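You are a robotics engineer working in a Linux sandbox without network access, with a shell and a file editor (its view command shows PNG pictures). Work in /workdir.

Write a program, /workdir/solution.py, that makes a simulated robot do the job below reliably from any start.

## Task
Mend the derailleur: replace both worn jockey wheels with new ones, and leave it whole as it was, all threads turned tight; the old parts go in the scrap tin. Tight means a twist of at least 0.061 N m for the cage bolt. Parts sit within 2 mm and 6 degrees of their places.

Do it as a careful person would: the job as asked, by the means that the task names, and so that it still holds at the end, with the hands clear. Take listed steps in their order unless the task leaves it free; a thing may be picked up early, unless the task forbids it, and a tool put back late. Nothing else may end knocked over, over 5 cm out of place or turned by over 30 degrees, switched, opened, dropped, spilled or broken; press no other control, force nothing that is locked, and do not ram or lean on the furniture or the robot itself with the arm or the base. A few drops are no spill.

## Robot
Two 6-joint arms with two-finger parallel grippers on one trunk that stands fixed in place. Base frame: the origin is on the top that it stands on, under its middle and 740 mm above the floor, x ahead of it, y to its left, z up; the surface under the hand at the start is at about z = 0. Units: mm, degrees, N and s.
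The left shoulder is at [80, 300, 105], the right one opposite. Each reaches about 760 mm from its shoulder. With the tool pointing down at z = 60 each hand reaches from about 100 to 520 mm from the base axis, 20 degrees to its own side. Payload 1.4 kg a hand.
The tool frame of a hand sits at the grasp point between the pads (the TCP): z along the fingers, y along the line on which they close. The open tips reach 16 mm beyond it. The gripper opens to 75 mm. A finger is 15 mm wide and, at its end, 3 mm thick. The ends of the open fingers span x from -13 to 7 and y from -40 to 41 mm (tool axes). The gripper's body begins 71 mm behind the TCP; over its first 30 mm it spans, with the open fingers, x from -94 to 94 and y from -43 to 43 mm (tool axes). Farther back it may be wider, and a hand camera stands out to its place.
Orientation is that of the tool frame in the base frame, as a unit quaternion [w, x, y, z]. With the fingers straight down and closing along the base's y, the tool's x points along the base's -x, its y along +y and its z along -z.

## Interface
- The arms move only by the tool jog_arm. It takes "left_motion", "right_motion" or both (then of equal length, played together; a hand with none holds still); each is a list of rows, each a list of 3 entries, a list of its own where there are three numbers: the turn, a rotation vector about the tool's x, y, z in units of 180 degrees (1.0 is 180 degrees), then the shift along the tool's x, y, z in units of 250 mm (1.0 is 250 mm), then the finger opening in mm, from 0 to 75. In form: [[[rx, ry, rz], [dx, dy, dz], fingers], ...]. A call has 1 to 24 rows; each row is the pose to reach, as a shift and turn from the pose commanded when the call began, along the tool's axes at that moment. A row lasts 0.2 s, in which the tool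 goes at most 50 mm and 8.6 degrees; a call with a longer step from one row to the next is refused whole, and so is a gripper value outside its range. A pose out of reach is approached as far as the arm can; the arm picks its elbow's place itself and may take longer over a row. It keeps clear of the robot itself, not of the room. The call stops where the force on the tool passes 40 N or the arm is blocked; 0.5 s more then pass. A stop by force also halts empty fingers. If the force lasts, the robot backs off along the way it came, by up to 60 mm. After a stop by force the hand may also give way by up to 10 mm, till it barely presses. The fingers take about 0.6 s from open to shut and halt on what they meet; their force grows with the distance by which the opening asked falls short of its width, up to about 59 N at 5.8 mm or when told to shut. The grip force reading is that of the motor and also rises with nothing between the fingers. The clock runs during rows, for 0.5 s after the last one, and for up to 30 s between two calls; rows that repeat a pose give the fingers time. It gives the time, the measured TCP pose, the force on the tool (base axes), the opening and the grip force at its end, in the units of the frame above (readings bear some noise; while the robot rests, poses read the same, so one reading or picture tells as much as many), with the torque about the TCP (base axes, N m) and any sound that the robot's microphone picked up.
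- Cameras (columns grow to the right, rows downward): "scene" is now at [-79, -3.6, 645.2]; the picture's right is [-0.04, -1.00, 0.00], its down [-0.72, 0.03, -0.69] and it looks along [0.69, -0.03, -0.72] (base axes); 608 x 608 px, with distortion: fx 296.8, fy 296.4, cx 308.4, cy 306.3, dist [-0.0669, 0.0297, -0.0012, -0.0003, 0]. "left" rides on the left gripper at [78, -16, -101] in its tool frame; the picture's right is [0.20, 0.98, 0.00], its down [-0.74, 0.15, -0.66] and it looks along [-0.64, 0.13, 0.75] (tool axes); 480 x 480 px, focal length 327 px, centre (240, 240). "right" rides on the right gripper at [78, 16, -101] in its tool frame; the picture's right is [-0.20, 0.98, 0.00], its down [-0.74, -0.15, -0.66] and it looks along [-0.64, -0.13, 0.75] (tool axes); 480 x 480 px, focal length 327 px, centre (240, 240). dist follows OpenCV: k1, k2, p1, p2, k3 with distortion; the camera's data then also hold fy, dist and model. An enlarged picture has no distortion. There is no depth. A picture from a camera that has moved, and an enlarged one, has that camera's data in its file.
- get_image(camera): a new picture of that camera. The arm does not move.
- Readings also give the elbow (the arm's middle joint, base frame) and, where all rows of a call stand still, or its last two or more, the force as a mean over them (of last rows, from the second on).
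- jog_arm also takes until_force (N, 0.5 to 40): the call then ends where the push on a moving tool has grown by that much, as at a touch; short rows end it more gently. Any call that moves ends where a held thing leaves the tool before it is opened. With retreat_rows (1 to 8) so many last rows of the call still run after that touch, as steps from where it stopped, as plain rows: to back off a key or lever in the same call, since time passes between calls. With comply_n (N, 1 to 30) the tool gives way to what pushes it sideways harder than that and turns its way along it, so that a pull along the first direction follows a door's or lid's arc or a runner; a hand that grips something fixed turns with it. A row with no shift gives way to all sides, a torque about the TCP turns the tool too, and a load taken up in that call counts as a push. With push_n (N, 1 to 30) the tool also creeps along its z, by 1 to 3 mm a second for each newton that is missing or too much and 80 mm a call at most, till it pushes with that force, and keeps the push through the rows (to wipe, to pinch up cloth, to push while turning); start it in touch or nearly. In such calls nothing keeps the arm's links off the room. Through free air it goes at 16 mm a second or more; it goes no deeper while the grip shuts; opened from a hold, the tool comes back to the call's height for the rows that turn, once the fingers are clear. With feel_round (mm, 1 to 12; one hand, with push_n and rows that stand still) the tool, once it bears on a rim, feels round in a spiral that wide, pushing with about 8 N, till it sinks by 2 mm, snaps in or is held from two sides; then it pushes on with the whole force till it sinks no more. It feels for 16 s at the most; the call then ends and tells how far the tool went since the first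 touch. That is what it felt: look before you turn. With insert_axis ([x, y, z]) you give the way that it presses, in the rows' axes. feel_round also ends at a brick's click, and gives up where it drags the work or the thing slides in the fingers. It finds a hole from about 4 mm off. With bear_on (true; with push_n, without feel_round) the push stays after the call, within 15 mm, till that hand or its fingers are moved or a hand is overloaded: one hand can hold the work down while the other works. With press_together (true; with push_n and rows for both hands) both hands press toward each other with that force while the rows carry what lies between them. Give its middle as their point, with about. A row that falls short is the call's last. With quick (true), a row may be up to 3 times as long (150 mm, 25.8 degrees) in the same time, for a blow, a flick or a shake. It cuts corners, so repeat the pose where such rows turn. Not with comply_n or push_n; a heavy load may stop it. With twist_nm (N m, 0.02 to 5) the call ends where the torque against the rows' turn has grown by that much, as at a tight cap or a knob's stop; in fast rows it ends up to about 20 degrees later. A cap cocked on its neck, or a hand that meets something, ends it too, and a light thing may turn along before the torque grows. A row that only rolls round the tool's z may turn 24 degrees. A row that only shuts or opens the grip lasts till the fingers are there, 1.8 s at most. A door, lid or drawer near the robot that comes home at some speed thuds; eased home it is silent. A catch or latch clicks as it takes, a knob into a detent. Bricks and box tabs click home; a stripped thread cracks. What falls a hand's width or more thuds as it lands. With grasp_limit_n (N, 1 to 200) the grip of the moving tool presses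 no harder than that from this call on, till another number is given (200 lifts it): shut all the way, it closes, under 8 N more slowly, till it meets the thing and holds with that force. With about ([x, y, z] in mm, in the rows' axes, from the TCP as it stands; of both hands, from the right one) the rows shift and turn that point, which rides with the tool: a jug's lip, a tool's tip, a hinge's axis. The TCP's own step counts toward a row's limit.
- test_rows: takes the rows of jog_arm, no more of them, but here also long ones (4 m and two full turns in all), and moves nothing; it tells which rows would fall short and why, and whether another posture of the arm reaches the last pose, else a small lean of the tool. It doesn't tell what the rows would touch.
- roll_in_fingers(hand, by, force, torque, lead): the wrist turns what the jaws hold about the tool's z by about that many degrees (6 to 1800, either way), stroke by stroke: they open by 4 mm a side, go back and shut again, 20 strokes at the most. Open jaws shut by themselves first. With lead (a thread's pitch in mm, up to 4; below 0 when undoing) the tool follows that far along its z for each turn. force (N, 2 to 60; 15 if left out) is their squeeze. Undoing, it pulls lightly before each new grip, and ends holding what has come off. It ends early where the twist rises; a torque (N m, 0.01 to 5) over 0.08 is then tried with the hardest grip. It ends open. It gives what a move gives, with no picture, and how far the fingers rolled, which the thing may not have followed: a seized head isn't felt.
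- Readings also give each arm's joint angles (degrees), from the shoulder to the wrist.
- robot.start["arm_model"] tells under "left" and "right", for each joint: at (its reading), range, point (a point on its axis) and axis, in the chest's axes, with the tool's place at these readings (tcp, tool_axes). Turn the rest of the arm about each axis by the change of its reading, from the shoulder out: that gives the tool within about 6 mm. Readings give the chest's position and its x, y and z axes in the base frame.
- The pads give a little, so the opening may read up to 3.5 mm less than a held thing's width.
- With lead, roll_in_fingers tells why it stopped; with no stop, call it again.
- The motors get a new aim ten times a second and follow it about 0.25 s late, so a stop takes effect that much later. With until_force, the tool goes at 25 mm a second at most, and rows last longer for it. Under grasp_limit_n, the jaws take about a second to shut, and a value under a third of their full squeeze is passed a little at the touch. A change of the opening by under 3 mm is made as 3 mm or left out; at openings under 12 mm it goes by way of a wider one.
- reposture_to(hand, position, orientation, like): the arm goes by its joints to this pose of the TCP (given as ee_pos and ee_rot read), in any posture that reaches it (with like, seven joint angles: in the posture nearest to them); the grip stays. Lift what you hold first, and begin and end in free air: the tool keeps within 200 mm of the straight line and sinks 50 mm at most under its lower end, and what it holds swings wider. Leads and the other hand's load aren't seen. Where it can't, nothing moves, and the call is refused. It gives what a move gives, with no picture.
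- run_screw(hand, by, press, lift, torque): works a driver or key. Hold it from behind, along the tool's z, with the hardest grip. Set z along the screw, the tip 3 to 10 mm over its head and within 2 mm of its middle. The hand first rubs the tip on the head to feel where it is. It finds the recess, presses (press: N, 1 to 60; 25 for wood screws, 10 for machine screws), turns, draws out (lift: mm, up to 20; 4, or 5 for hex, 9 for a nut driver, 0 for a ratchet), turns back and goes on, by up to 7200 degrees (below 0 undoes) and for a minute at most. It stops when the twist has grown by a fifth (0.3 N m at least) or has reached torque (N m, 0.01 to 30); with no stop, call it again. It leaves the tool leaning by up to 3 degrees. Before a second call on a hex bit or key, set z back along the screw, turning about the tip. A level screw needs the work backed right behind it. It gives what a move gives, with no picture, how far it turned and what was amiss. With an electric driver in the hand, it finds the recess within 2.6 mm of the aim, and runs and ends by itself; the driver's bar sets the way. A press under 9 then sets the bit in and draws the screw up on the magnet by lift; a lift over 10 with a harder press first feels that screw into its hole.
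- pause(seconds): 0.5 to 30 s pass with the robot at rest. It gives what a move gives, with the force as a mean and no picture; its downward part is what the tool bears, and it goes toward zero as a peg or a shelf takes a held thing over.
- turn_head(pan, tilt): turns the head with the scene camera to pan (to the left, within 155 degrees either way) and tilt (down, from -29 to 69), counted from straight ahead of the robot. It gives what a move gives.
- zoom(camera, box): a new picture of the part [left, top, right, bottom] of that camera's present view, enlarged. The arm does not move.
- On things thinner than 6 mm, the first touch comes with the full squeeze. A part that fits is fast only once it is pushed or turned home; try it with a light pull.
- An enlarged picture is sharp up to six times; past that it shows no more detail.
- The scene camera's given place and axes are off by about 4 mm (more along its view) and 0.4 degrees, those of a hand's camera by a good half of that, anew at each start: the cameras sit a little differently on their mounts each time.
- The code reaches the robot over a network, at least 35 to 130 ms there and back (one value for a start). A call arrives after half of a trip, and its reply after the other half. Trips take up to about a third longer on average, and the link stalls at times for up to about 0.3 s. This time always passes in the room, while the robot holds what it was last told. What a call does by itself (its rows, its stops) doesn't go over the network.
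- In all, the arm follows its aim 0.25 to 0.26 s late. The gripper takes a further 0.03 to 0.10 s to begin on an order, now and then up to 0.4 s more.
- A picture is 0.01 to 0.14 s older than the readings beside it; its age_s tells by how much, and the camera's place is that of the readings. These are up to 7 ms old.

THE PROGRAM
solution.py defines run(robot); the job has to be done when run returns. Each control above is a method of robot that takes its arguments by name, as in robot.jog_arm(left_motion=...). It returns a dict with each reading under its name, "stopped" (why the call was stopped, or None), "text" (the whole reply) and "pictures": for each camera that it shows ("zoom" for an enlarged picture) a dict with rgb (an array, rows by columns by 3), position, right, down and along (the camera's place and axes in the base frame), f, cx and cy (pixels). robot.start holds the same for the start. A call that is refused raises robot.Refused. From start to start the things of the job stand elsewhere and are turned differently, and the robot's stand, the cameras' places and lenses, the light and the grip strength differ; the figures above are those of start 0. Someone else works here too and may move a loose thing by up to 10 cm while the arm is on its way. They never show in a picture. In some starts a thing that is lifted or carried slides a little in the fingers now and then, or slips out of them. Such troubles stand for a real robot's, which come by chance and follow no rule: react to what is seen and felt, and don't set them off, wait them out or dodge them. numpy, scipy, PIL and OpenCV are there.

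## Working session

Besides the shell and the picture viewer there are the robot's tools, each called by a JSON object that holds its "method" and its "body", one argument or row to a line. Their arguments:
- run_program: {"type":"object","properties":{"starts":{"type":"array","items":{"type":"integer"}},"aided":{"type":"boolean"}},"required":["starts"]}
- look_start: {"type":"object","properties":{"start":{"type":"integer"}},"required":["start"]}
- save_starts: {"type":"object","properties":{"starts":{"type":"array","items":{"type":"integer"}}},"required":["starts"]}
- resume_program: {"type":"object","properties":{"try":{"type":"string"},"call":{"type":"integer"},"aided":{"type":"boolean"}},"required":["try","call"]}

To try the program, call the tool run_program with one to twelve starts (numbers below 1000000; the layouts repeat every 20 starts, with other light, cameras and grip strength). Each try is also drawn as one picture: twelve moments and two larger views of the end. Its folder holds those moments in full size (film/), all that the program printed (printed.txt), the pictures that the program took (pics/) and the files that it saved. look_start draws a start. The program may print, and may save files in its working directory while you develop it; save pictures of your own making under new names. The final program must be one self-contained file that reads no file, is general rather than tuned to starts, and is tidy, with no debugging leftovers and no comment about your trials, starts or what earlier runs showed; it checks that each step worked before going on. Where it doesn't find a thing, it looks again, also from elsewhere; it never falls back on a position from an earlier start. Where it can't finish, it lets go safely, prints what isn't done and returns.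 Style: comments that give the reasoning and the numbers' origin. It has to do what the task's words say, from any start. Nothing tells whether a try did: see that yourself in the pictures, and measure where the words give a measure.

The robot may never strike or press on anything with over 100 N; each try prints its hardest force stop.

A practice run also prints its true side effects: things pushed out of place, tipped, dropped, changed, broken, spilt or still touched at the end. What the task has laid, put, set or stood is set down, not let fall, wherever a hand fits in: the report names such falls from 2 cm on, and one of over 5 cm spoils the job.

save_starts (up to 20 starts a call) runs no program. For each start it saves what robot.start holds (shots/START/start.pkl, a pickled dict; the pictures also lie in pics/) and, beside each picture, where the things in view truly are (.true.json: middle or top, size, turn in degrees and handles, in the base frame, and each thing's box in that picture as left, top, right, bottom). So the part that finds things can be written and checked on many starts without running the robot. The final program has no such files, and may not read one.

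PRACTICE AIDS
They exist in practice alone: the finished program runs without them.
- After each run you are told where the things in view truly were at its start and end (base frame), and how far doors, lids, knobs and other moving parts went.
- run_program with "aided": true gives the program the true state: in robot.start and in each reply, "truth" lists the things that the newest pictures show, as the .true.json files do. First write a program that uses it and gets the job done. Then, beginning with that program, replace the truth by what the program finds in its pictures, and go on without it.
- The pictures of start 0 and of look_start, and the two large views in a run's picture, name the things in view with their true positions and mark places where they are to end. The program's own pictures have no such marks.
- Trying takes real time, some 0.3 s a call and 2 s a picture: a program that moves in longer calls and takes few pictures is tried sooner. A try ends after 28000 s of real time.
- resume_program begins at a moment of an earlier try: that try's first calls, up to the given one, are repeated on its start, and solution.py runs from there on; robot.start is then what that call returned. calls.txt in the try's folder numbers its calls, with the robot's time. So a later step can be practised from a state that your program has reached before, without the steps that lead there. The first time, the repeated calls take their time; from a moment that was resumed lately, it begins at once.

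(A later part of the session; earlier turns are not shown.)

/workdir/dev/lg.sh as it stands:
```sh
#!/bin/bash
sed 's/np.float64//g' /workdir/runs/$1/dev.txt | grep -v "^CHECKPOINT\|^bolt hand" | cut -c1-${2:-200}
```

```bash
cd /workdir; for s in 20 26 32 33 38 21; do echo "== $s"; dev/lg.sh 032_start$s 250 | grep "^STEP\|TROUBLE\|lift test\|torque grew\|^stroke . 2[0-9][0-9][0-9]\|holds.*bolt" | sed 's/ F \[.*T \[[^]]*\]//; s/stopped in row/row/; s/(right hand.*//; s/(left hand.*//' | cut -c1-140; done
```

```text
== 20
STEP 0 finding the board [0, 0]
STEP 1 making room at the holder [15, 40.5]
STEP 2 easing the right cage bolt [15, 40.5]
STEP 3 taking out the left cage bolt [40, 111.4]
stroke 1 2161 r t 271.1 tip [-41.57  36.4   64.  ] yaw 140.5 tilt 0.4 w 6.6 grip 58.8  
stroke 1 2341 r t 283.8 tip [-41.59  36.92  64.09] yaw 140.4 tilt 0.5 w 6.9 grip 59.2  
holds left cage bolt [-0.81  0.   24.1 ] r t 298.0 tip [-39.93  35.75  63.99] yaw 140.6 tilt 0.2 w 6.9 grip 46.6  
lift test 0.3, rose 4.4
STEP 4 taking out the right cage bolt [149, 324.4]
stroke 0 2160 r t 388.7 tip [-40.28 -35.94  63.81] yaw 131.5 tilt 0.3 w 6.6 grip 59.2  
stroke 0 2340 r t 399.5 tip [-40.76 -36.1   63.62] yaw 131.8 tilt 0.2 w 6.6 grip 58.6  
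holds right cage bolt [-0.51  0.   24.74] r t 410.6 tip [-39.82 -36.58  64.63] yaw 131.8 tilt 0.2 w 6.6 grip 52.3  
lift test 0.2, rose 4.7
STEP 5 taking off the cage plate [211, 439.4]
STEP 6 scrapping the right worn wheel [235, 471.7]
STEP 7 scrapping the left worn wheel [260, 519.7]
STEP 8 fitting the right new wheel [283, 561.8]
STEP 9 fitting the left new wheel [324, 622.9]
STEP 10 putting the cage plate back [400, 741.8]
STEP 11 starting the right cage bolt [484, 863.3]
holds right cage bolt [ 0.27  0.   24.89] r t 882.8 tip [ -94.5  -129.24   28.89] yaw 32.5 tilt 0.4 w 6.0 grip 52.6  
stroke 0 2200 r t 912.7 tip [-39.98 -37.37  65.66] yaw -48.3 tilt 0.1 w 6.0 grip 51.9  
stroke 0 2019 r t 922.5 tip [-40.23 -37.26  63.67] yaw -48.3 tilt 0.1 w 6.6 grip 59.1  
STEP 12 starting the left cage bolt [533, 966.4]
holds left cage bolt [ 0.16  0.   25.1 ] r t 983.8 tip [ -94.44 -101.5    29.1 ] yaw 38.6 tilt 0.3 w 6.9 grip 41.9  
TROUBLE the left cage bolt does not go into its place [736, 1246.9]
stroke 1 2200 r t 1422.8 tip [-38.59  33.81  66.43] yaw -39.9 tilt 0.2 w 6.3 grip 37.4  
stroke 1 2019 r t 1433.9 tip [-39.37  34.82  63.65] yaw -39.6 tilt 0.2 w 6.6 grip 58.7  
STEP 13 tightening the left cage bolt [891, 1480.4]
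stroke 1 220 r t 1548.5 tip [-39.44  34.02  59.72] yaw -24.0 tilt 0.2 w 6.6 grip 58.8 row 14 
stroke 1 0 r t 1569.5 tip [-38.88  36.67  60.5 ] yaw 110.1 tilt 0.4 w 6.9 grip 59.3 row 6 
stroke 1 -30 r t 1591.6 tip [-37.96  34.02  63.08] yaw 122.7 tilt 0.6 w 6.0 grip 58.9 row 6 
STEP 14 tightening the right cage bolt [941, 1594.8]
stroke 0 40 r t 1661.0 tip [-39.52 -36.01  59.62] yaw 128.9 tilt 0.3 w 6.6 grip 59.2 row 4 
stroke 0 0 r t 1673.0 tip [-40.21 -34.78  59.8 ] yaw 124.2 tilt 0.4 w 6.6 grip 58.4 row 4 
stroke 0 -7 r t 1687.7 tip [-40.26 -35.01  60.67] yaw 125.1 tilt 0.3 w 6.0 grip 59.4 row 4 
== 26
STEP 0 finding the board [0, 0]
STEP 1 making room at the holder [15, 39.9]
STEP 2 easing the right cage bolt [15, 39.9]
STEP 3 taking out the left cage bolt [58, 134.7]
stroke 1 2160 l t 263.8 tip [-37.96  37.36  63.41] yaw 47.8 tilt 0.2 w 6.6 grip 51.8  
stroke 1 2340 l t 272.2 tip [-38.62  37.17  63.44] yaw 47.9 tilt 0.1 w 6.6 grip 52.0  
holds left cage bolt [-1.71  0.   24.38] l t 288.3 tip [-41.61  34.87  64.26] yaw 47.9 tilt 0.5 w 6.6 grip 41.7  
lift test 0.3, rose 5.1
STEP 4 taking out the right cage bolt [215, 412.8]
stroke 0 2161 l t 478.8 tip [-37.44 -34.8   64.16] yaw 39.9 tilt 0.3 w 7.0 grip 52.3  
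stroke 0 2341 l t 486.9 tip [-37.94 -34.24  64.57] yaw 39.9 tilt 0.2 w 7.0 grip 51.9  
holds right cage bolt [-0.69  0.   25.13] l t 497.4 tip [-41.18 -36.45  65.02] yaw 39.9 tilt 0.3 w 7.0 grip 42.1  
lift test 0.1, rose 5.9
STEP 5 taking off the cage plate [319, 579.9]
STEP 6 scrapping the right worn wheel [351, 632.6]
STEP 7 scrapping the left worn wheel [373, 683.7]
STEP 8 fitting the right new wheel [401, 740.7]
STEP 9 fitting the left new wheel [480, 861.4]
STEP 10 putting the cage plate back [585, 1008.1]
STEP 11 starting the right cage bolt [659, 1116.0]
holds right cage bolt [-0.53  0.   24.49] r t 1130.2 tip [ -94.97 -129.72   28.5 ] yaw 50.0 tilt 0.3 w 6.6 grip 41.7  
stroke 0 2200 r t 1158.2 tip [-39.75 -37.3   64.95] yaw -37.2 tilt 0.2 w 6.6 grip 42.3  
stroke 0 2019 r t 1171.8 tip [-38.97 -37.82  64.48] yaw -37.2 tilt 0.2 w 6.6 grip 52.5  
STEP 12 starting the left cage bolt [712, 1225.3]
holds left cage bolt [ 0.95  0.   25.25] l t 1256.5 tip [ -94.89 -101.9    29.26] yaw -62.5 tilt 0.6 w 5.9 grip 49.8  
TROUBLE the left cage bolt does not go into its place [931, 1530.4]
stroke 1 2200 l t 1574.5 tip [-40.68  34.13  65.18] yaw -132.2 tilt 0.5 w 5.9 grip 50.0  
stroke 1 2019 l t 1582.9 tip [-39.37  35.51  63.01] yaw -132.0 tilt 0.3 w 6.6 grip 51.7  
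STEP 13 tightening the left cage bolt [987, 1631.9]
stroke 1 42 l t 1704.2 tip [-38.66  36.24  60.77] yaw 45.5 tilt 0.4 w 5.9 grip 51.7 row 4 
stroke 1 0 l t 1720.2 tip [-39.59  36.19  59.27] yaw 20.2 tilt 0.7 w 7.0 grip 52.3 row 5 
stroke 1 -27 l t 1740.2 tip [-39.9   35.23  60.56] yaw 32.3 tilt 0.3 w 5.9 grip 51.6 row 5 
STEP 14 tightening the right cage bolt [1038, 1743.6]
stroke 0 41 l t 1823.5 tip [-41.   -35.64  59.33] yaw 8.1 tilt 0.5 w 6.6 grip 52.0 row 6 
stroke 0 0 l t 1841.8 tip [-41.46 -35.01  59.97] yaw -19.2 tilt 1.1 w 6.3 grip 52.0 row 7 
stroke 0 -58 l t 1857.1 tip [-41.37 -36.53  59.97] yaw 39.3 tilt 0.4 w 6.3 grip 51.8 row 2 
== 32
STEP 0 finding the board [0, 0]
STEP 1 making room at the holder [15, 40.2]
STEP 2 easing the right cage bolt [15, 40.2]
STEP 3 taking out the left cage bolt [54, 132.2]
stroke 1 2160 r t 285.9 tip [-41.68  37.24  63.93] yaw 135.7 tilt 0.5 w 6.8 grip 54.0  
stroke 1 2340 r t 297.2 tip [-41.41  37.72  63.66] yaw 135.5 tilt 0.3 w 6.8 grip 54.4  
holds left cage bolt [-0.58  0.   24.21] r t 308.4 tip [-39.46  35.72  64.1 ] yaw 136.1 tilt 0.3 w 6.8 grip 44.0  
lift test 0.0, rose 5.0
STEP 4 taking out the right cage bolt [168, 353.7]
stroke 0 2159 r t 417.5 tip [-41.19 -35.02  63.71] yaw 125.1 tilt 0.3 w 6.8 grip 53.6  
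stroke 0 2339 r t 425.5 tip [-39.78 -35.9   64.77] yaw 125.1 tilt 0.2 w 6.0 grip 54.2  
holds right cage bolt [-0.37  0.   25.03] r t 435.3 tip [-39.01 -35.81  64.92] yaw 125.3 tilt 0.1 w 6.0 grip 46.1  
lift test 0.9, rose 5.8
STEP 5 taking off the cage plate [227, 465.8]
STEP 6 scrapping the right worn wheel [253, 500.7]
STEP 7 scrapping the left worn wheel [276, 550.1]
STEP 8 fitting the right new wheel [299, 592.1]
STEP 9 fitting the left new wheel [341, 657.1]
TROUBLE the fingers do not get down beside the left new wheel [361, 692.6]
STEP 10 putting the cage plate back [398, 747.2]
STEP 11 starting the right cage bolt [449, 815.7]
holds right cage bolt [ 0.02  0.   25.14] r t 836.9 tip [ -95.18 -128.41   29.14] yaw 21.9 tilt 0.3 w 6.4 grip 46.8  
stroke 0 2200 r t 863.1 tip [-39.51 -37.79  65.7 ] yaw -55.0 tilt 0.1 w 6.0 grip 46.7  
stroke 0 2019 r t 872.6 tip [-40.15 -37.25  63.51] yaw -54.9 tilt 0.2 w 6.8 grip 54.3  
STEP 12 starting the left cage bolt [497, 918.8]
holds left cage bolt [ 0.68  0.   25.5 ] r t 937.3 tip [ -94.58 -100.31   29.5 ] yaw 29.2 tilt 0.5 w 6.4 grip 40.2  
stroke 1 2200 r t 964.8 tip [-38.57  34.45  65.42] yaw -44.4 tilt 0.4 w 6.0 grip 40.9  
stroke 1 2020 r t 973.1 tip [-38.31  34.08  63.32] yaw -44.5 tilt 0.5 w 6.8 grip 53.9  
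STEP 13 tightening the left cage bolt [543, 1016.8]
stroke 1 41 r t 1087.8 tip [-40.63  36.87  61.17] yaw 130.2 tilt 0.3 w 6.0 grip 53.4 row 4 
stroke 1 0 r t 1102.8 tip [-39.56  36.38  59.49] yaw 112.0 tilt 0.6 w 6.8 grip 54.0 row 5 
stroke 1 -23 r t 1123.2 tip [-39.34  36.61  61.28] yaw 123.5 tilt 0.2 w 6.0 grip 53.7 row 5 
STEP 14 tightening the right cage bolt [588, 1126.4]
stroke 0 40 r t 1202.7 tip [-39.68 -35.07  60.68] yaw 120.5 tilt 0.1 w 6.0 grip 53.4 row 4 
stroke 0 0 r t 1222.3 tip [-39.36 -34.52  60.92] yaw 106.0 tilt 0.3 w 6.0 grip 53.9 row 5 
stroke 0 -19 r t 1240.4 tip [-38.56 -36.27  60.53] yaw 102.9 tilt 0.3 w 6.0 grip 53.7 row 6 
== 33
STEP 0 finding the board [0, 0]
STEP 1 making room at the holder [16, 42.7]
STEP 2 easing the right cage bolt [16, 42.7]
STEP 3 taking out the left cage bolt [45, 119.4]
stroke 1 2161 r t 257.1 tip [-40.58  36.31  64.25] yaw 146.4 tilt 0.3 w 6.7 grip 58.0  
stroke 1 2341 r t 265.9 tip [-40.07  36.51  63.85] yaw 146.5 tilt 0.2 w 6.7 grip 58.1  
holds left cage bolt [-1.31  0.   24.35] r t 279.9 tip [-39.68  34.42  64.25] yaw 147.1 tilt 1.0 w 7.0 grip 46.2  
lift test 0.1, rose 3.4
STEP 4 taking out the right cage bolt [160, 338.1]
stroke 0 2160 r t 403.1 tip [-39.83 -34.37  63.86] yaw 137.8 tilt 0.6 w 6.7 grip 57.8  
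stroke 0 2340 r t 412.4 tip [-39.75 -34.    64.46] yaw 137.7 tilt 0.4 w 6.7 grip 58.3  
holds right cage bolt [-0.43  0.   24.56] r t 428.3 tip [-38.84 -37.86  64.45] yaw 137.5 tilt 0.4 w 6.7 grip 46.3  
lift test 0.9, rose 3.6
STEP 5 taking off the cage plate [246, 486.0]
STEP 6 scrapping the right worn wheel [271, 519.3]
STEP 7 scrapping the left worn wheel [295, 568.2]
STEP 8 fitting the right new wheel [322, 618.3]
STEP 9 fitting the left new wheel [488, 842.5]
STEP 10 putting the cage plate back [569, 956.5]
STEP 11 starting the right cage bolt [617, 1018.8]
holds right cage bolt [-0.4   0.   25.75] r t 1037.7 tip [ -94.96 -129.73   29.75] yaw 41.1 tilt 0.3 w 6.0 grip 47.9  
stroke 0 2200 r t 1067.0 tip [-37.65 -37.64  66.38] yaw -42.5 tilt 0.8 w 6.0 grip 47.9  
stroke 0 2019 r t 1075.7 tip [-38.92 -36.88  63.89] yaw -42.2 tilt 0.1 w 6.7 grip 57.7  
STEP 12 starting the left cage bolt [670, 1124.5]
holds left cage bolt [-0.41  0.   24.78] r t 1140.8 tip [ -94.01 -102.46   28.79] yaw 47.3 tilt 0.4 w 6.0 grip 49.9  
stroke 1 2200 r t 1255.6 tip [-39.61  36.05  66.66] yaw -33.6 tilt 0.6 w 6.0 grip 49.7  
stroke 1 2020 r t 1266.5 tip [-37.47  35.08  63.92] yaw -33.9 tilt 0.6 w 6.7 grip 57.9  
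STEP 13 tightening the left cage bolt [789, 1314.0]
stroke 1 220 r t 1378.5 tip [-38.64  35.27  60.36] yaw -24.4 tilt 0.8 w 6.7 grip 58.0 row 13 
stroke 1 0 r t 1400.3 tip [-39.45  38.65  60.93] yaw 123.6 tilt 0.9 w 6.7 grip 58.5 row 5 
stroke 1 -22 r t 1416.2 tip [-37.95  36.22  61.48] yaw 138.3 tilt 0.3 w 6.0 grip 57.7 row 4 
STEP 14 tightening the right cage bolt [833, 1419.3]
stroke 0 41 r t 1490.8 tip [-39.56 -34.3   59.85] yaw 133.8 tilt 0.2 w 6.7 grip 58.6 row 4 
stroke 0 0 r t 1503.4 tip [-39.16 -35.8   60.52] yaw 113.3 tilt 0.3 w 6.7 grip 57.9 row 5 
stroke 0 -24 r t 1522.0 tip [-38.17 -36.83  59.6 ] yaw 118.7 tilt 0.3 w 6.7 grip 58.0 row 5 
== 38
STEP 0 finding the board [0, 0]
STEP 1 making room at the holder [16, 43.0]
STEP 2 easing the right cage bolt [16, 43.0]
STEP 3 taking out the left cage bolt [50, 123.2]
stroke 1 2160 r t 276.1 tip [-40.98  36.43  63.78] yaw 151.6 tilt 0.0 w 7.0 grip 57.2  
stroke 1 2340 r t 284.6 tip [-41.78  36.71  63.31] yaw 151.5 tilt 0.2 w 7.0 grip 57.2  
holds left cage bolt [ 0.31  0.   23.97] r t 298.0 tip [-40.4   36.55  63.86] yaw 151.3 tilt 1.3 w 7.0 grip 42.6  
lift test 0.4, rose 5.4
STEP 4 taking out the right cage bolt [151, 324.2]
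stroke 0 2161 r t 387.6 tip [-40.83 -35.33  63.67] yaw 145.0 tilt 0.1 w 6.6 grip 56.8  
stroke 0 2341 r t 395.4 tip [-40.97 -34.56  63.74] yaw 145.0 tilt 0.4 w 6.6 grip 57.2  
holds right cage bolt [-0.54  0.   24.49] r t 408.3 tip [-38.66 -36.13  64.38] yaw 145.2 tilt 0.3 w 6.6 grip 47.1  
lift test 0.0, rose 3.8
STEP 5 taking off the cage plate [225, 453.5]
STEP 6 scrapping the right worn wheel [249, 485.6]
STEP 7 scrapping the left worn wheel [274, 540.1]
STEP 8 fitting the right new wheel [298, 587.1]
STEP 9 fitting the left new wheel [338, 647.6]
STEP 10 putting the cage plate back [458, 830.7]
STEP 11 starting the right cage bolt [516, 919.8]
holds right cage bolt [ 0.95  0.   25.09] r t 934.3 tip [ -93.97 -128.64   29.1 ] yaw 53.2 tilt 0.4 w 6.1 grip 49.1  
stroke 0 2200 r t 959.0 tip [-38.76 -37.47  66.01] yaw -34.8 tilt 0.1 w 6.1 grip 49.2  
stroke 0 2020 r t 971.7 tip [-39.95 -37.35  63.44] yaw -34.9 tilt 0.3 w 6.6 grip 56.9  
STEP 12 starting the left cage bolt [562, 1015.4]
holds left cage bolt [-0.56  0.   24.43] r t 1032.5 tip [ -94.7  -101.85   28.43] yaw 57.2 tilt 0.1 w 7.0 grip 45.3  
stroke 1 2200 r t 1060.3 tip [-40.22  35.03  64.32] yaw -28.5 tilt 0.3 w 7.0 grip 45.9  
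stroke 1 2020 r t 1071.5 tip [-39.88  36.16  63.6 ] yaw -28.5 tilt 0.5 w 6.8 grip 56.9  
STEP 13 tightening the left cage bolt [616, 1122.0]
stroke 1 221 r t 1190.0 tip [-40.98  35.33  60.07] yaw -26.7 tilt 0.1 w 6.8 grip 57.2 row 15 
stroke 1 0 r t 1209.5 tip [-41.1   36.51  60.4 ] yaw 141.2 tilt 0.1 w 6.8 grip 57.3 row 4 
stroke 1 -10 r t 1223.2 tip [-40.74  36.11  61.39] yaw 150.8 tilt 0.3 w 6.1 grip 57.0 row 3 
STEP 14 tightening the right cage bolt [661, 1226.4]
stroke 0 40 r t 1295.7 tip [-39.97 -36.27  61.12] yaw 134.8 tilt 0.3 w 6.1 grip 56.7 row 4 
stroke 0 0 r t 1306.0 tip [-39.42 -36.35  61.21] yaw 126.2 tilt 0.2 w 6.1 grip 57.4 row 5 
stroke 0 -19 r t 1320.8 tip [-38.9  -36.56  61.36] yaw 123.0 tilt 0.5 w 6.1 grip 57.3 row 6 
== 21
STEP 0 finding the board [0, 0]
STEP 1 making room at the holder [15, 40.6]
STEP 2 easing the right cage bolt [15, 40.6]
STEP 3 taking out the left cage bolt [41, 112.2]
stroke 1 2161 r t 279.2 tip [-40.89  35.96  64.09] yaw 144.6 tilt 0.3 w 6.6 grip 53.0  
stroke 1 2341 r t 294.2 tip [-41.23  37.11  64.37] yaw 144.4 tilt 0.1 w 6.6 grip 52.4  
holds left cage bolt [-1.26  0.   25.05] r t 311.6 tip [-39.04  34.05  64.94] yaw 144.2 tilt 0.2 w 6.9 grip 42.2  
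lift test 0.1, rose 5.9
STEP 4 taking out the right cage bolt [185, 383.6]
stroke 0 2162 r t 450.2 tip [-40.89 -34.96  64.11] yaw 137.5 tilt 0.4 w 6.6 grip 53.1  
stroke 0 2342 r t 458.4 tip [-40.82 -34.55  64.1 ] yaw 137.4 tilt 0.5 w 6.6 grip 52.9  
holds right cage bolt [-0.87  0.   24.43] r t 470.8 tip [-38.19 -37.58  64.31] yaw 137.3 tilt 0.5 w 6.9 grip 42.4  
lift test 0.2, rose 4.8
STEP 5 taking off the cage plate [252, 510.2]
STEP 6 scrapping the right worn wheel [276, 543.3]
STEP 7 scrapping the left worn wheel [298, 588.5]
STEP 8 fitting the right new wheel [329, 643.6]
STEP 9 fitting the left new wheel [378, 722.8]
STEP 10 putting the cage plate back [420, 800.9]
STEP 11 starting the right cage bolt [480, 894.5]
holds right cage bolt [ 0.12  0.   24.05] r t 912.4 tip [ -94.71 -129.14   28.05] yaw 42.0 tilt 0.1 w 6.9 grip 41.9  
stroke 0 2200 r t 941.0 tip [-38.73 -37.47  64.21] yaw -42.9 tilt 0.2 w 6.9 grip 41.9  
stroke 0 2019 r t 951.0 tip [-39.5  -36.95  63.25] yaw -42.8 tilt 0.3 w 6.9 grip 53.1  
STEP 12 starting the left cage bolt [532, 1003.0]
holds left cage bolt [ 0.48  0.   23.77] r t 1025.0 tip [ -93.88 -101.43   27.77] yaw 46.4 tilt 0.3 w 6.9 grip 42.5  
stroke 1 2200 r t 1075.5 tip [-39.63  35.22  63.78] yaw -35.8 tilt 0.3 w 6.9 grip 42.3  
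stroke 1 2019 r t 1086.9 tip [-40.14  35.88  62.69] yaw -35.7 tilt 0.4 w 6.9 grip 53.6  
STEP 13 tightening the left cage bolt [612, 1152.0]
stroke 1 39 r t 1242.1 tip [-40.33  36.19  59.6 ] yaw 3.8 tilt 0.3 w 6.6 grip 53.3 row 11 
stroke 1 0 r t 1260.7 tip [-37.99  35.16  59.2 ] yaw 121.4 tilt 0.0 w 6.6 grip 53.0 row 5 
stroke 1 -22 r t 1278.8 tip [-38.8   36.88  59.56] yaw 127.2 tilt 0.3 w 6.6 grip 52.7 row 5 
STEP 14 tightening the right cage bolt [670, 1282.1]
stroke 0 41 r t 1350.9 tip [-39.19 -35.42  59.69] yaw 101.3 tilt 0.5 w 6.9 grip 53.0 row 6 
stroke 0 0 r t 1374.2 tip [-38.3  -37.35  61.45] yaw 115.1 tilt 0.5 w 5.9 grip 53.2 row 5 
stroke 0 -21 r t 1396.3 tip [-39.06 -36.17  60.96] yaw 111.3 tilt 0.4 w 5.9 grip 52.6 row 6 
```

```bash
cd /workdir; dev/lg.sh 032_start20 200 | sed -n '/^STEP 12/,/^stroke 1 2019/p'
```

```text
STEP 12 starting the left cage bolt [533, 966.4]
  tin [  47.5 -215.     9. ] 2.0 0.41 [0. 0. 0.]
holds left cage bolt [ 0.16  0.   25.1 ] r t 983.8 tip [ -94.44 -101.5    29.1 ] yaw 38.6 tilt 0.3 w 6.9 grip 41.9 F [-0.6 -1.1  0.3] T [0.01, 0.0, 0.05]  
  fit 54 held left cage bolt 23 1.0 [ -95.13 -102.19   31.74] yaw -0.1 tilt 0.1 moved [-0.84 -0.58 -0.08] [-0. -0.  0.]
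  fit 55 hole 1 58 0.83 [-40.31  -0.24  58.  ] yaw -1.0 tilt 0.0 moved [0.21 0.03 0.  ] [-0.  0.  0.]
  fit 56 held left cage bolt 22 1.0 [-37.9   34.43  71.02] yaw 101.4 tilt 0.0 moved [-0.01  0.04  0.03] [ 0. -0. -0.]
   hop left cage bolt [0. 0.] [-1.48  0.34 -1.29] F 2 t 1002
   hop left cage bolt [0. 0.] [-1.03  0.03 -1.09] F 2 t 1009
   hop left cage bolt [0. 0.] [-1.09  0.06 -0.98] F 3 t 1016
  fit 57 held left cage bolt 26 1.0 [-38.43  34.22  66.4 ] yaw 102.1 tilt 0.3 moved [ 0.38 -0.77 -0.21] [ 0. -0. -0.]
   hop left cage bolt [0.7 0. ] [-0.19 -1.39 -1.57] F 2 t 1023
   hop left cage bolt [0.22 0.67] [-0.1  -0.07 -1.32] F 2 t 1030
   hop left cage bolt [-0.57  0.41] [-0.49 -0.08 -1.43] F 1 t 1037
   hop left cage bolt [-0.57 -0.41] [-0.49 -0.25 -1.27] F 0 t 1044
   hop left cage bolt [ 0.22 -0.67] [-0.52 -0.18 -1.48] F 1 t 1051
  fit 58 held left cage bolt 25 1.0 [-37.68  35.36  67.32] yaw 101.7 tilt 0.2 moved [ 0.23 -0.33 -0.1 ] [ 0.  0. -0.]
   hop left cage bolt [0. 0.] [0.19 0.3  0.05] F 1 t 1059
   hop left cage bolt [0. 0.] [-0.21  0.65  0.36] F 3 t 1066
  fit 59 held left cage bolt 26 1.0 [-37.46  37.56  69.26] yaw 101.9 tilt 0.4 moved [ 0.2  -0.18 -0.04] [-0.  0.  0.]
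   hop left cage bolt [1.3 0. ] [0.5  0.11 0.06] F 2 t 1078
   hop left cage bolt [0.92 0.92] [-0.28  0.49  0.14] F 2 t 1085
   hop left cage bolt [0.  1.3] [-0.37  0.88  0.13] F 2 t 1093
   hop left cage bolt [-0.92  0.92] [-0.84  0.65  0.16] F 2 t 1096
   hop left cage bolt [-1.3  0. ] [-0.85  0.98  0.32] F 2 t 1103
   hop left cage bolt [-0.92 -0.92] [-0.9   0.89  0.03] F 2 t 1110
   hop left cage bolt [-0.  -1.3] [-0.69  0.23  0.36] F 1 t 1117
   hop left cage bolt [ 0.92 -0.92] [ 0.36 -0.28  0.12] F 2 t 1122
  fit 60 held left cage bolt 24 0.92 [-39.61  35.09  69.45] yaw 101.7 tilt 0.2 moved [ 0.03 -0.04 -0.03] [-0.  0. -0.]
   hop left cage bolt [0.7 0. ] [0.76 0.84 2.24] F 4 t 1133
   hop left cage bolt [0.22 0.67] [1.3  0.98 2.26] F 3 t 1138
   hop left cage bolt [-0.57  0.41] [-0.69 -0.67 -0.49] F 3 t 1145
   hop left cage bolt [-0.57 -0.41] [-1.01 -0.82 -0.8 ] F -0 t 1152
   hop left cage bolt [ 0.22 -0.67] [-0.67 -0.76 -0.56] F 3 t 1159
  fit 61 held left cage bolt 25 0.96 [-38.07  34.24  63.65] yaw 102.1 tilt 0.7 moved [ 0.43 -0.22  0.01] [-0.  0. -0.]
   hop left cage bolt [2. 0.] [1.88 0.85 2.13] F 4 t 1170
   hop left cage bolt [1.73 1.  ] [ 0.58 -0.99 -1.03] F 0 t 1177
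   hop left cage bolt [1.   1.73] [ 0.46 -0.09 -0.99] F 2 t 1184
   hop left cage bolt [0. 2.] [-0.18  0.29 -0.75] F 1 t 1191
   hop left cage bolt [-1.    1.73] [ 0.26  0.1  -1.1 ] F 1 t 1198
   hop left cage bolt [-1.73  1.  ] [-0.15  0.08 -1.12] F 1 t 1205
   hop left cage bolt [-2.  0.] [-0.87 -0.03 -0.99] F 1 t 1212
   hop left cage bolt [-1.73 -1.  ] [-0.24 -1.   -0.9 ] F 0 t 1219
   hop left cage bolt [-1.   -1.73] [-0.05 -0.43 -1.08] F -0 t 1226
   hop left cage bolt [-0. -2.] [-0.3  -1.71 -1.01] F 2 t 1231
   hop left cage bolt [ 1.   -1.73] [ 0.7  -1.68 -1.06] F 2 t 1238
   hop left cage bolt [ 1.73 -1.  ] [ 1.47 -1.89 -1.1 ] F 0 t 1245
TROUBLE the left cage bolt does not go into its place [736, 1246.9]
  fit 62 hole 1 56 0.8 [-40.06  -0.22  58.  ] yaw -1.0 tilt 0.0 moved [ 0.46  0.05 -0.  ] [ 0. -0.  0.]
  fit 63 held left cage bolt 25 1.0 [-39.19  35.59  69.81] yaw 101.6 tilt 0.1 moved [-0.5   0.68  0.11] [-0.  0. -0.]
   hop left cage bolt [0. 0.] [-0.65 -0.15 -1.09] F 2 t 1259
   hop left cage bolt [0. 0.] [-1.    0.14 -1.06] F 2 t 1266
   hop left cage bolt [0. 0.] [-0.7  -0.1  -0.97] F 2 t 1273
  fit 64 held left cage bolt 25 0.96 [-38.08  34.02  68.02] yaw 101.6 tilt 0.1 moved [ 0.   -0.27 -0.14] [ 0. -0.  0.]
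   hop left cage bolt [0.7 0. ] [-0.65 -0.91 -1.18] F 0 t 1282
   hop left cage bolt [0.22 0.67] [-0.78  0.31 -1.18] F 3 t 1289
   hop left cage bolt [-0.57  0.41] [-0.65 -0.25 -1.26] F 1 t 1296
   hop left cage bolt [-0.57 -0.41] [-1.37 -0.17 -1.07] F 2 t 1303
   hop left cage bolt [ 0.22 -0.67] [-1.26 -0.22 -1.09] F 0 t 1310
  fit 65 held left cage bolt 24 0.92 [-37.04  35.48  67.28] yaw 101.7 tilt 0.2 moved [-0.07 -0.01 -0.03] [ 0.  0. -0.]
   hop left cage bolt [0. 0.] [ 0.18 -0.12  2.02] F 2 t 1320
   hop left cage bolt [0. 0.] [-0.54 -1.17 -0.71] F 2 t 1327
  fit 66 held left cage bolt 26 1.0 [-38.66  35.41  69.4 ] yaw 101.6 tilt 0.3 moved [-0.02  0.36  0.11] [-0.  0.  0.]
   hop left cage bolt [1.3 0. ] [-0.08  0.74  2.26] F 1 t 1336
   hop left cage bolt [0.92 0.92] [1.49 1.24 1.91] F 3 t 1342
   hop left cage bolt [0.  1.3] [0.58 0.91 2.08] F 2 t 1350
   hop left cage bolt [-0.92  0.92] [-0.69 -0.78 -1.75] F -2 t 1357
   hop left cage bolt [-1.3  0. ] [-1.52 -0.17 -1.95] F 0 t 1364
  home left cage bolt [-0.46 -0.3   1.53]
   hop left cage bolt [-0.92 -0.92] [-1.17 -0.95 -1.99] F 0 t 1373
  home left cage bolt [-0.4 -0.8  1.6]
   hop left cage bolt [-0.  -1.3] [-0.45 -1.35  1.08] F 1 t 1382
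   hop left cage bolt [ 0.92 -0.92] [ 0.95 -0.59  0.96] F 2 t 1389
  fit 67 held left cage bolt 26 1.0 [-37.33  35.95  70.51] yaw 101.6 tilt 0.2 moved [-0.27  0.55  0.18] [-0.  0. -0.]
   hop left cage bolt [0.7 0. ] [ 0.84 -0.3   0.1 ] F 0 t 1402
   hop left cage bolt [0.22 0.67] [ 0.34  1.21 -0.31] F 2 t 1410
   hop left cage bolt [-0.57  0.41] [-1.13 -0.04 -2.84] F 1 t 1417
  home left cage bolt [ 0.01 -0.5   0.22]
stroke 1 2200 r t 1422.8 tip [-38.59  33.81  66.43] yaw -39.9 tilt 0.2 w 6.3 grip 37.4 F [1.7 2.6 2.3] T [-0.16, -0.02, 0.04]  
  fit 68 hole 1 18 0.78 [-40.69  -0.46  58.  ] yaw -1.0 tilt 0.0 moved [-0.17 -0.19  0.  ] [0. 0. 0.]
stroke 1 2019 r t 1433.9 tip [-39.37  34.82  63.65] yaw -39.6 tilt 0.2 w 6.6 grip 58.7 F [1.9 3.2 0.9] T [-0.1, 0.0, 0.01]  
```

```bash
cd /workdir; dev/lg.sh 032_start26 200 | sed -n '/^STEP 12/,/^stroke 1 2019/p'
```

```text
STEP 12 starting the left cage bolt [712, 1225.3]
  tin [  45. -210.    9.] 2.0 0.12 [-2.5  2.5  0. ]
holds left cage bolt [ 0.95  0.   25.25] l t 1256.5 tip [ -94.89 -101.9    29.26] yaw -62.5 tilt 0.6 w 5.9 grip 49.8 F [ 0.7 -0.2 -0.3] T [0.0, -0.01, 0.0]  
  fit 61 held left cage bolt 21 1.0 [ -94.93 -102.27   31.61] yaw -0.1 tilt 0.3 moved [ 0.35 -0.77  0.03] [ 0. -0.  0.]
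  fit 62 hole 1 63 0.9 [-40.5    0.46  58.  ] yaw -0.9 tilt 0.0 moved [-0.    0.51  0.  ] [-0.  0.  0.]
  fit 63 held left cage bolt 21 1.0 [-39.83  34.87  71.68] yaw 110.2 tilt 0.2 moved [ 0.02  0.   -0.01] [-0. -0. -0.]
   hop left cage bolt [0. 0.] [ 0.43 -0.01 -2.23] F 1 t 1278
  home left cage bolt [-1.38 -1.67  1.74]
   hop left cage bolt [0. 0.] [-0.66 -0.15 -1.86] F 1 t 1283
   hop left cage bolt [0. 0.] [-0.53  0.04 -1.78] F 1 t 1290
  fit 64 held left cage bolt 20 1.0 [-39.55  36.3   66.98] yaw 110.4 tilt 0.6 moved [-0.24 -0.45 -0.1 ] [0. 0. 0.]
   hop left cage bolt [0.7 0. ] [ 0.31 -0.02 -0.84] F 2 t 1301
   hop left cage bolt [0.22 0.67] [ 0.5   0.74 -0.92] F 2 t 1308
   hop left cage bolt [-0.57  0.41] [ 0.33  0.64 -0.61] F 3 t 1315
   hop left cage bolt [-0.57 -0.41] [ 0.21  0.46 -0.51] F 0 t 1322
   hop left cage bolt [ 0.22 -0.67] [ 0.7  -0.4  -0.81] F 2 t 1329
  fit 65 held left cage bolt 23 1.0 [-40.8   35.97  65.45] yaw 110.4 tilt 1.0 moved [-0.43 -0.58 -0.1 ] [0. 0. 0.]
   hop left cage bolt [0. 0.] [ 0.21 -0.39 -1.24] F 1 t 1341
   hop left cage bolt [0. 0.] [ 0.54  0.17 -1.06] F 1 t 1348
  fit 66 held left cage bolt 25 1.0 [-39.8   34.79  70.66] yaw 110.2 tilt 0.4 moved [-0.66 -0.55 -0.03] [-0. -0. -0.]
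   hop left cage bolt [1.3 0. ] [ 0.19 -0.35 -1.04] F 1 t 1364
   hop left cage bolt [0.92 0.92] [ 0.12  0.38 -1.43] F 3 t 1371
   hop left cage bolt [0.  1.3] [-0.26  0.64 -0.97] F 2 t 1378
   hop left cage bolt [-0.92  0.92] [-0.71  0.48 -1.34] F 1 t 1385
   hop left cage bolt [-1.3  0. ] [-0.55 -0.16 -0.89] F 2 t 1392
   hop left cage bolt [-0.92 -0.92] [-0.5  -0.34 -0.86] F 1 t 1399
   hop left cage bolt [-0.  -1.3] [ 0.04 -0.43 -1.21] F 2 t 1406
   hop left cage bolt [ 0.92 -0.92] [-0.09 -0.52 -1.08] F 0 t 1413
  fit 67 held left cage bolt 22 0.88 [-39.98  36.81  66.23] yaw 110.5 tilt 0.8 moved [-0.11  0.01  0.07] [-0. -0.  0.]
   hop left cage bolt [0.7 0. ] [ 0.09  0.11 -1.15] F 1 t 1427
   hop left cage bolt [0.22 0.67] [ 0.17  0.1  -1.26] F 1 t 1435
   hop left cage bolt [-0.57  0.41] [ 0.03  0.27 -1.11] F 1 t 1442
   hop left cage bolt [-0.57 -0.41] [-0.41 -0.18 -0.99] F 1 t 1449
   hop left cage bolt [ 0.22 -0.67] [ 0.11 -0.55 -0.93] F 0 t 1453
  fit 68 held left cage bolt 27 1.0 [-41.65  34.37  72.05] yaw 110.4 tilt 0.2 moved [-0.16 -0.57 -0.2 ] [0. 0. 0.]
   hop left cage bolt [2. 0.] [ 2.05 -0.45  1.61] F 3 t 1464
   hop left cage bolt [1.73 1.  ] [1.8  0.19 1.54] F 2 t 1471
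   hop left cage bolt [1.   1.73] [1.4  0.7  1.51] F 2 t 1478
   hop left cage bolt [0. 2.] [0.   1.38 1.41] F 2 t 1484
   hop left cage bolt [-1.    1.73] [-0.93  1.02  1.65] F 3 t 1488
   hop left cage bolt [-1.73  1.  ] [-1.49  1.03  1.65] F 4 t 1494
   hop left cage bolt [-2.  0.] [-1.52 -0.98  1.34] F 2 t 1498
   hop left cage bolt [-1.73 -1.  ] [-1.52 -1.19  1.51] F 2 t 1503
   hop left cage bolt [-1.   -1.73] [-1.04 -2.39  1.62] F 1 t 1510
   hop left cage bolt [-0. -2.] [-0.53 -2.79  1.62] F 2 t 1517
   hop left cage bolt [ 1.   -1.73] [ 0.07 -1.03 -1.38] F 1 t 1522
   hop left cage bolt [ 1.73 -1.  ] [ 0.36 -0.47 -1.41] F 1 t 1529
TROUBLE the left cage bolt does not go into its place [931, 1530.4]
  fit 69 hole 1 64 0.9 [-40.26  -0.47  58.  ] yaw -0.9 tilt 0.0 moved [ 0.24 -0.42 -0.  ] [-0.  0.  0.]
  fit 70 held left cage bolt 27 1.0 [-39.69  35.09  70.82] yaw 110.6 tilt 0.1 moved [0.29 0.75 0.23] [-0. -0. -0.]
   hop left cage bolt [0. 0.] [-0.24 -0.63  0.1 ] F 2 t 1542
   hop left cage bolt [0. 0.] [-0.13  0.02 -0.03] F 2 t 1547
   hop left cage bolt [0. 0.] [ 0.42 -1.13 -0.1 ] F 2 t 1551
  fit 71 held left cage bolt 27 1.0 [-40.07  32.69  70.13] yaw 110.5 tilt 0.2 moved [-0.   -0.03  0.04] [-0.  0.  0.]
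   hop left cage bolt [0.7 0. ] [ 0.32 -0.5  -0.26] F 3 t 1563
   hop left cage bolt [0.22 0.67] [ 0.18  0.72 -3.04] F 1 t 1569
  home left cage bolt [-0.95 -0.79  0.81]
stroke 1 2200 l t 1574.5 tip [-40.68  34.13  65.18] yaw -132.2 tilt 0.5 w 5.9 grip 50.0 F [ 1.2 -1.4  0.9] T [0.05, 0.06, 0.04]  
  fit 72 hole 1 29 0.91 [-40.67  -0.55  58.  ] yaw -0.9 tilt 0.0 moved [-0.17 -0.5   0.  ] [ 0. -0. -0.]
stroke 1 2019 l t 1582.9 tip [-39.37  35.51  63.01] yaw -132.0 tilt 0.3 w 6.6 grip 51.7 F [ 2.6 -2.8  0.4] T [0.12, 0.03, 0.0]  
```

```bash
cd /workdir; for s in 20 26 32 33 38 21; do echo "== $s"; dev/lg.sh 032_start$s 250 | sed -n '/^STEP 3 /,/^STEP 5/p;/^STEP 11/,/^STEP 13/p' | grep "^STEP\|hop\|home\|holds\|held" | python3 -c "
import sys,re
out=''
for l in sys.stdin:
    n=re.findall(r'\[([^\]]*)\]',l)
    if l.startswith('STEP'): print(out); out=l[:7]+' '
    elif l.startswith('holds'): out+='grip[%s] '%n[0]
    elif 'held' in l: out+='| '
    elif 'hop' in l: v=[float(x) for x in n[1].split()]; out+='%.1f '%v[2]
    elif 'home' in l: v=[float(x) for x in n[0].split()]; out+='H%.1f '%v[2]
print(out)" | grep -v "^STEP 5\|^STEP 13" | cut -c1-260; done
```

```text
== 20

STEP 3  grip[-0.81  0.   24.1 ] | -3.2 H-0.8 
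STEP 4  grip[-0.51  0.   24.74] | -5.1 H-0.6 
STEP 11 grip[ 0.27  0.   24.89] | | -2.7 H0.6 
STEP 12 grip[ 0.16  0.   25.1 ] | | -1.3 -1.1 -1.0 | -1.6 -1.3 -1.4 -1.3 -1.5 | 0.1 0.4 | 0.1 0.1 0.1 0.2 0.3 0.0 0.4 0.1 | 2.2 2.3 -0.5 -0.8 -0.6 | 2.1 -1.0 -1.0 -0.8 -1.1 -1.1 -1.0 -0.9 -1.1 -1.0 -1.1 -1.1 | -1.1 -1.1 -1.0 | -1.2 -1.2 -1.3 -1.1 -1.1 | 2.0 -0
== 26

STEP 3  grip[-1.71  0.   24.38] | -2.5 H5.6 -2.6 H5.8 -2.3 H5.7 | -1.1 -1.1 -1.3 -1.0 -1.2 | -1.2 -1.6 | -2.0 H-0.8 
STEP 4  grip[-0.69  0.   25.13] | -2.4 H6.2 -2.0 H6.1 -2.3 H6.2 | -0.9 -4.1 H0.6 
STEP 11 grip[-0.53  0.   24.49] | | -2.7 H0.7 
STEP 12 grip[ 0.95  0.   25.25] | | -2.2 H1.7 -1.9 -1.8 | -0.8 -0.9 -0.6 -0.5 -0.8 | -1.2 -1.1 | -1.0 -1.4 -1.0 -1.3 -0.9 -0.9 -1.2 -1.1 | -1.1 -1.3 -1.1 -1.0 -0.9 | 1.6 1.5 1.5 1.4 1.6 1.6 1.3 1.5 1.6 1.6 -1.4 -1.4 | 0.1 -0.0 -0.1 | -0.3 -3.0 H0.8 
== 32

STEP 3  grip[-0.58  0.   24.21] | -2.0 H6.5 -1.6 -4.0 H-1.1 
STEP 4  grip[-0.37  0.   25.03] | -3.8 H-0.3 
STEP 11 grip[ 0.02  0.   25.14] | | -3.1 H0.1 
STEP 12 grip[ 0.68  0.   25.5 ] | | -2.5 H0.2 
== 33

STEP 3  grip[-1.31  0.   24.35] | -1.7 -1.6 -1.9 | -4.8 H0.2 
STEP 4  grip[-0.43  0.   24.56] | -1.7 -1.6 -1.6 | -4.2 H0.3 
STEP 11 grip[-0.4   0.   25.75] | | -3.1 H0.6 
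STEP 12 grip[-0.41  0.   24.78] | | -1.6 -1.6 -2.0 H1.5 | -0.3 -0.3 -0.1 -0.1 -0.3 | 2.4 2.5 | -3.0 H0.3 
== 38

STEP 3  grip[ 0.31  0.   23.97] | -3.7 H-1.0 
STEP 4  grip[-0.54  0.   24.49] | -1.6 -1.4 -1.6 | -4.9 H-0.5 
STEP 11 grip[ 0.95  0.   25.09] | | -2.8 H0.6 
STEP 12 grip[-0.56  0.   24.43] | | -2.8 H0.1 
== 21

STEP 3  grip[-1.26  0.   25.05] | -2.5 H5.5 -2.4 H5.6 -2.4 H5.8 | -0.4 -3.2 H0.2 
STEP 4  grip[-0.87  0.   24.43] | -0.7 -4.0 H-0.6 
STEP 11 grip[ 0.12  0.   24.05] | | -3.0 H0.3 
STEP 12 grip[ 0.48  0.   23.77] | | -1.6 -1.3 -1.1 | -2.6 H0.6 
```

```bash
cd /workdir; for s in 20 26 32 33 38 21; do echo "== $s"; dev/lg.sh 032_start$s 250 | sed -n '/^STEP 8 /,/^STEP 11/p' | grep "^STEP\|hop\|home\|holds\|held" | python3 -c "
import sys,re
out=''
for l in sys.stdin:
    n=re.findall(r'\[([^\]]*)\]',l)
    if l.startswith('STEP'): print(out); out=l[:7]+' '
    elif l.startswith('holds'): out+='grip[%s] %s '%(n[0], l.split(']')[1][:2])
    elif 'held' in l: out+='| '
    elif 'hop' in l: v=[float(x) for x in n[1].split()]; out+='(%.1f,%.1f)%.1f '%tuple(v)
    elif 'home' in l: v=[float(x) for x in n[0].split()]; out+='H(%.1f,%.1f)%.1f '%tuple(v)
print(out)" | grep -v "^STEP 11" | cut -c1-700; done
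```

```text
== 20

STEP 8  grip[-0.09 -0.04 12.98]  r | (0.2,-0.1)-3.0 H(0.8,0.2)-0.4 
STEP 9  grip[ 0.38  0.13 12.56]  l | (-0.7,0.6)-1.4 (0.4,-0.7)-1.7 (-0.9,0.9)-1.6 | (-0.7,-0.2)-1.8 (0.9,0.3)-1.5 (-0.5,0.8)-1.3 (-0.9,0.2)-6.5 H(0.3,0.1)-0.1 
STEP 10 grip[-0.9   0.11 10.53]  r | (-0.3,0.1)-0.6 (-0.6,0.2)-1.1 (-0.1,0.9)-0.0 | (1.2,0.6)-0.4 (-0.3,0.6)-0.6 (-0.3,1.1)-0.9 (-1.2,0.1)-0.4 (-0.6,0.1)-1.4 H(-0.1,-0.1)0.7 
== 26

STEP 8  grip[-0.49 -0.07 12.06]  l | (0.2,0.6)-1.5 (-0.5,0.9)-1.6 (-0.5,0.8)-1.5 | (0.7,1.4)-1.5 (1.5,1.7)-2.2 H(0.6,0.1)-0.4 
STEP 9  grip[-0.83  0.   12.64]  l | (0.3,0.5)-1.5 (-0.2,0.3)-1.6 (0.1,0.5)-1.5 | (0.5,0.6)-1.3 (0.1,1.3)-1.2 (-0.1,0.1)-1.6 (-0.8,0.2)-1.8 (0.8,-0.5)-1.5 | (0.5,0.6)-1.6 (0.5,0.8)-1.6 | (1.8,0.5)-3.6 H(0.4,-0.2)-0.5 
STEP 10 grip[-0.54  0.21 10.15]  r | (0.1,0.0)-0.2 (0.1,-0.3)-0.5 (-0.3,-0.5)-0.6 | (0.5,-0.0)-1.9 H(-0.0,0.3)0.1 
== 32

STEP 8  grip[-0.18  0.02 10.87]  r | (0.0,-0.7)-3.2 H(0.1,0.1)-0.4 
STEP 9  grip[ 0.46 -0.03 14.12]  r | (-1.2,-0.1)-5.2 H(-0.1,0.9)-0.4 
STEP 10 grip[0.5  0.19 9.61]  r | (-0.4,-0.1)-1.8 H(0.0,0.5)-0.0 
== 33

STEP 8  grip[-0.18 -0.07 11.78]  r | (-0.3,-0.9)-1.1 (0.1,-0.8)-1.4 (-0.4,-0.5)-1.3 | (0.4,-0.4)-0.9 (-0.1,0.8)-0.9 (-1.2,0.1)-0.8 (-1.1,-0.0)-0.8 (0.1,-1.1)-0.9 | (0.6,-0.5)-0.9 (0.3,-0.5)-1.4 | (0.9,-1.1)-1.0 (0.1,0.6)-1.4 (0.1,1.1)-0.9 (-1.2,0.6)-1.2 (-1.3,-0.4)-1.2 (-1.5,-1.4)-1.4 (-0.3,-1.4)-1.1 (-0.0,-1.1)-1.2 | (-0.9,-2.0)-0.8 (-0.3,0.1)-1.4 (-1.2,-0.5)-1.0 (-1.4,-0.9)-1.0 (-0.1,-0.9)-0.9 | (0.4,0.1)-0.9 (0.9,1.1)-1.3 (0.7,0.8)-3.7 H(0.4,0.5)2.1 
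STEP 9  grip[-2.28 -0.25 13.6 ]  r | (-1.1,0.3)-1.3 (-0.6,0.5)-1.5 (0.5,-0.1)-1.4 | (0.6,-0.5)-0.9 (-0.1,0.1)-0.8 (-0.4,0.4)-1.0 (-0.9,0.3)-1.1 (-0.0,0.1)-1.2 | (0.6,-0.3)-4.0 H(0.3,0.7)0.1 
STEP 10 grip[-0.26  0.12 10.61]  r | (0.1,0.6)-1.5 H(-0.1,-0.4)0.8 
== 38

STEP 8  grip[-1.87 -0.45 15.77]  r | (-0.5,0.7)-3.5 H(0.9,0.9)-1.2 
STEP 9  grip[ 0.1   0.02 12.68]  l | (-0.9,0.4)-1.4 (-0.1,0.9)-1.6 (-0.5,0.1)-1.5 | (0.5,0.5)-1.5 (0.3,0.7)-1.5 (-0.3,0.7)-1.2 (-0.9,-0.3)-1.4 (-0.2,-0.8)-1.5 | (-0.1,0.6)-1.4 (0.5,0.5)-1.5 | (1.0,-0.1)-1.1 (1.7,0.1)-1.3 (-0.6,1.4)-1.2 (-0.9,0.9)-1.2 (-1.3,0.2)-1.2 (0.0,-0.7)-3.5 H(0.3,0.1)-0.4 
STEP 10 grip[-0.19  0.18 11.11]  r | (-0.3,0.6)-1.2 (-0.8,0.8)-0.6 (-0.4,0.3)-1.5 H(-0.0,0.3)0.8 
== 21

STEP 8  grip[-0.48 -0.08 12.82]  r | (0.4,-0.4)-1.4 (-0.3,-0.6)-1.4 (0.8,0.7)-2.2 H(0.6,0.7)-0.3 
STEP 9  grip[ 1.24  0.05 13.03]  l | (-0.0,0.5)-2.9 H(0.4,0.0)-0.1 
STEP 10 grip[0.39 0.2  9.95]  r | (0.6,0.6)-0.8 (0.4,0.4)-1.5 H(-0.1,0.5)0.1 
```

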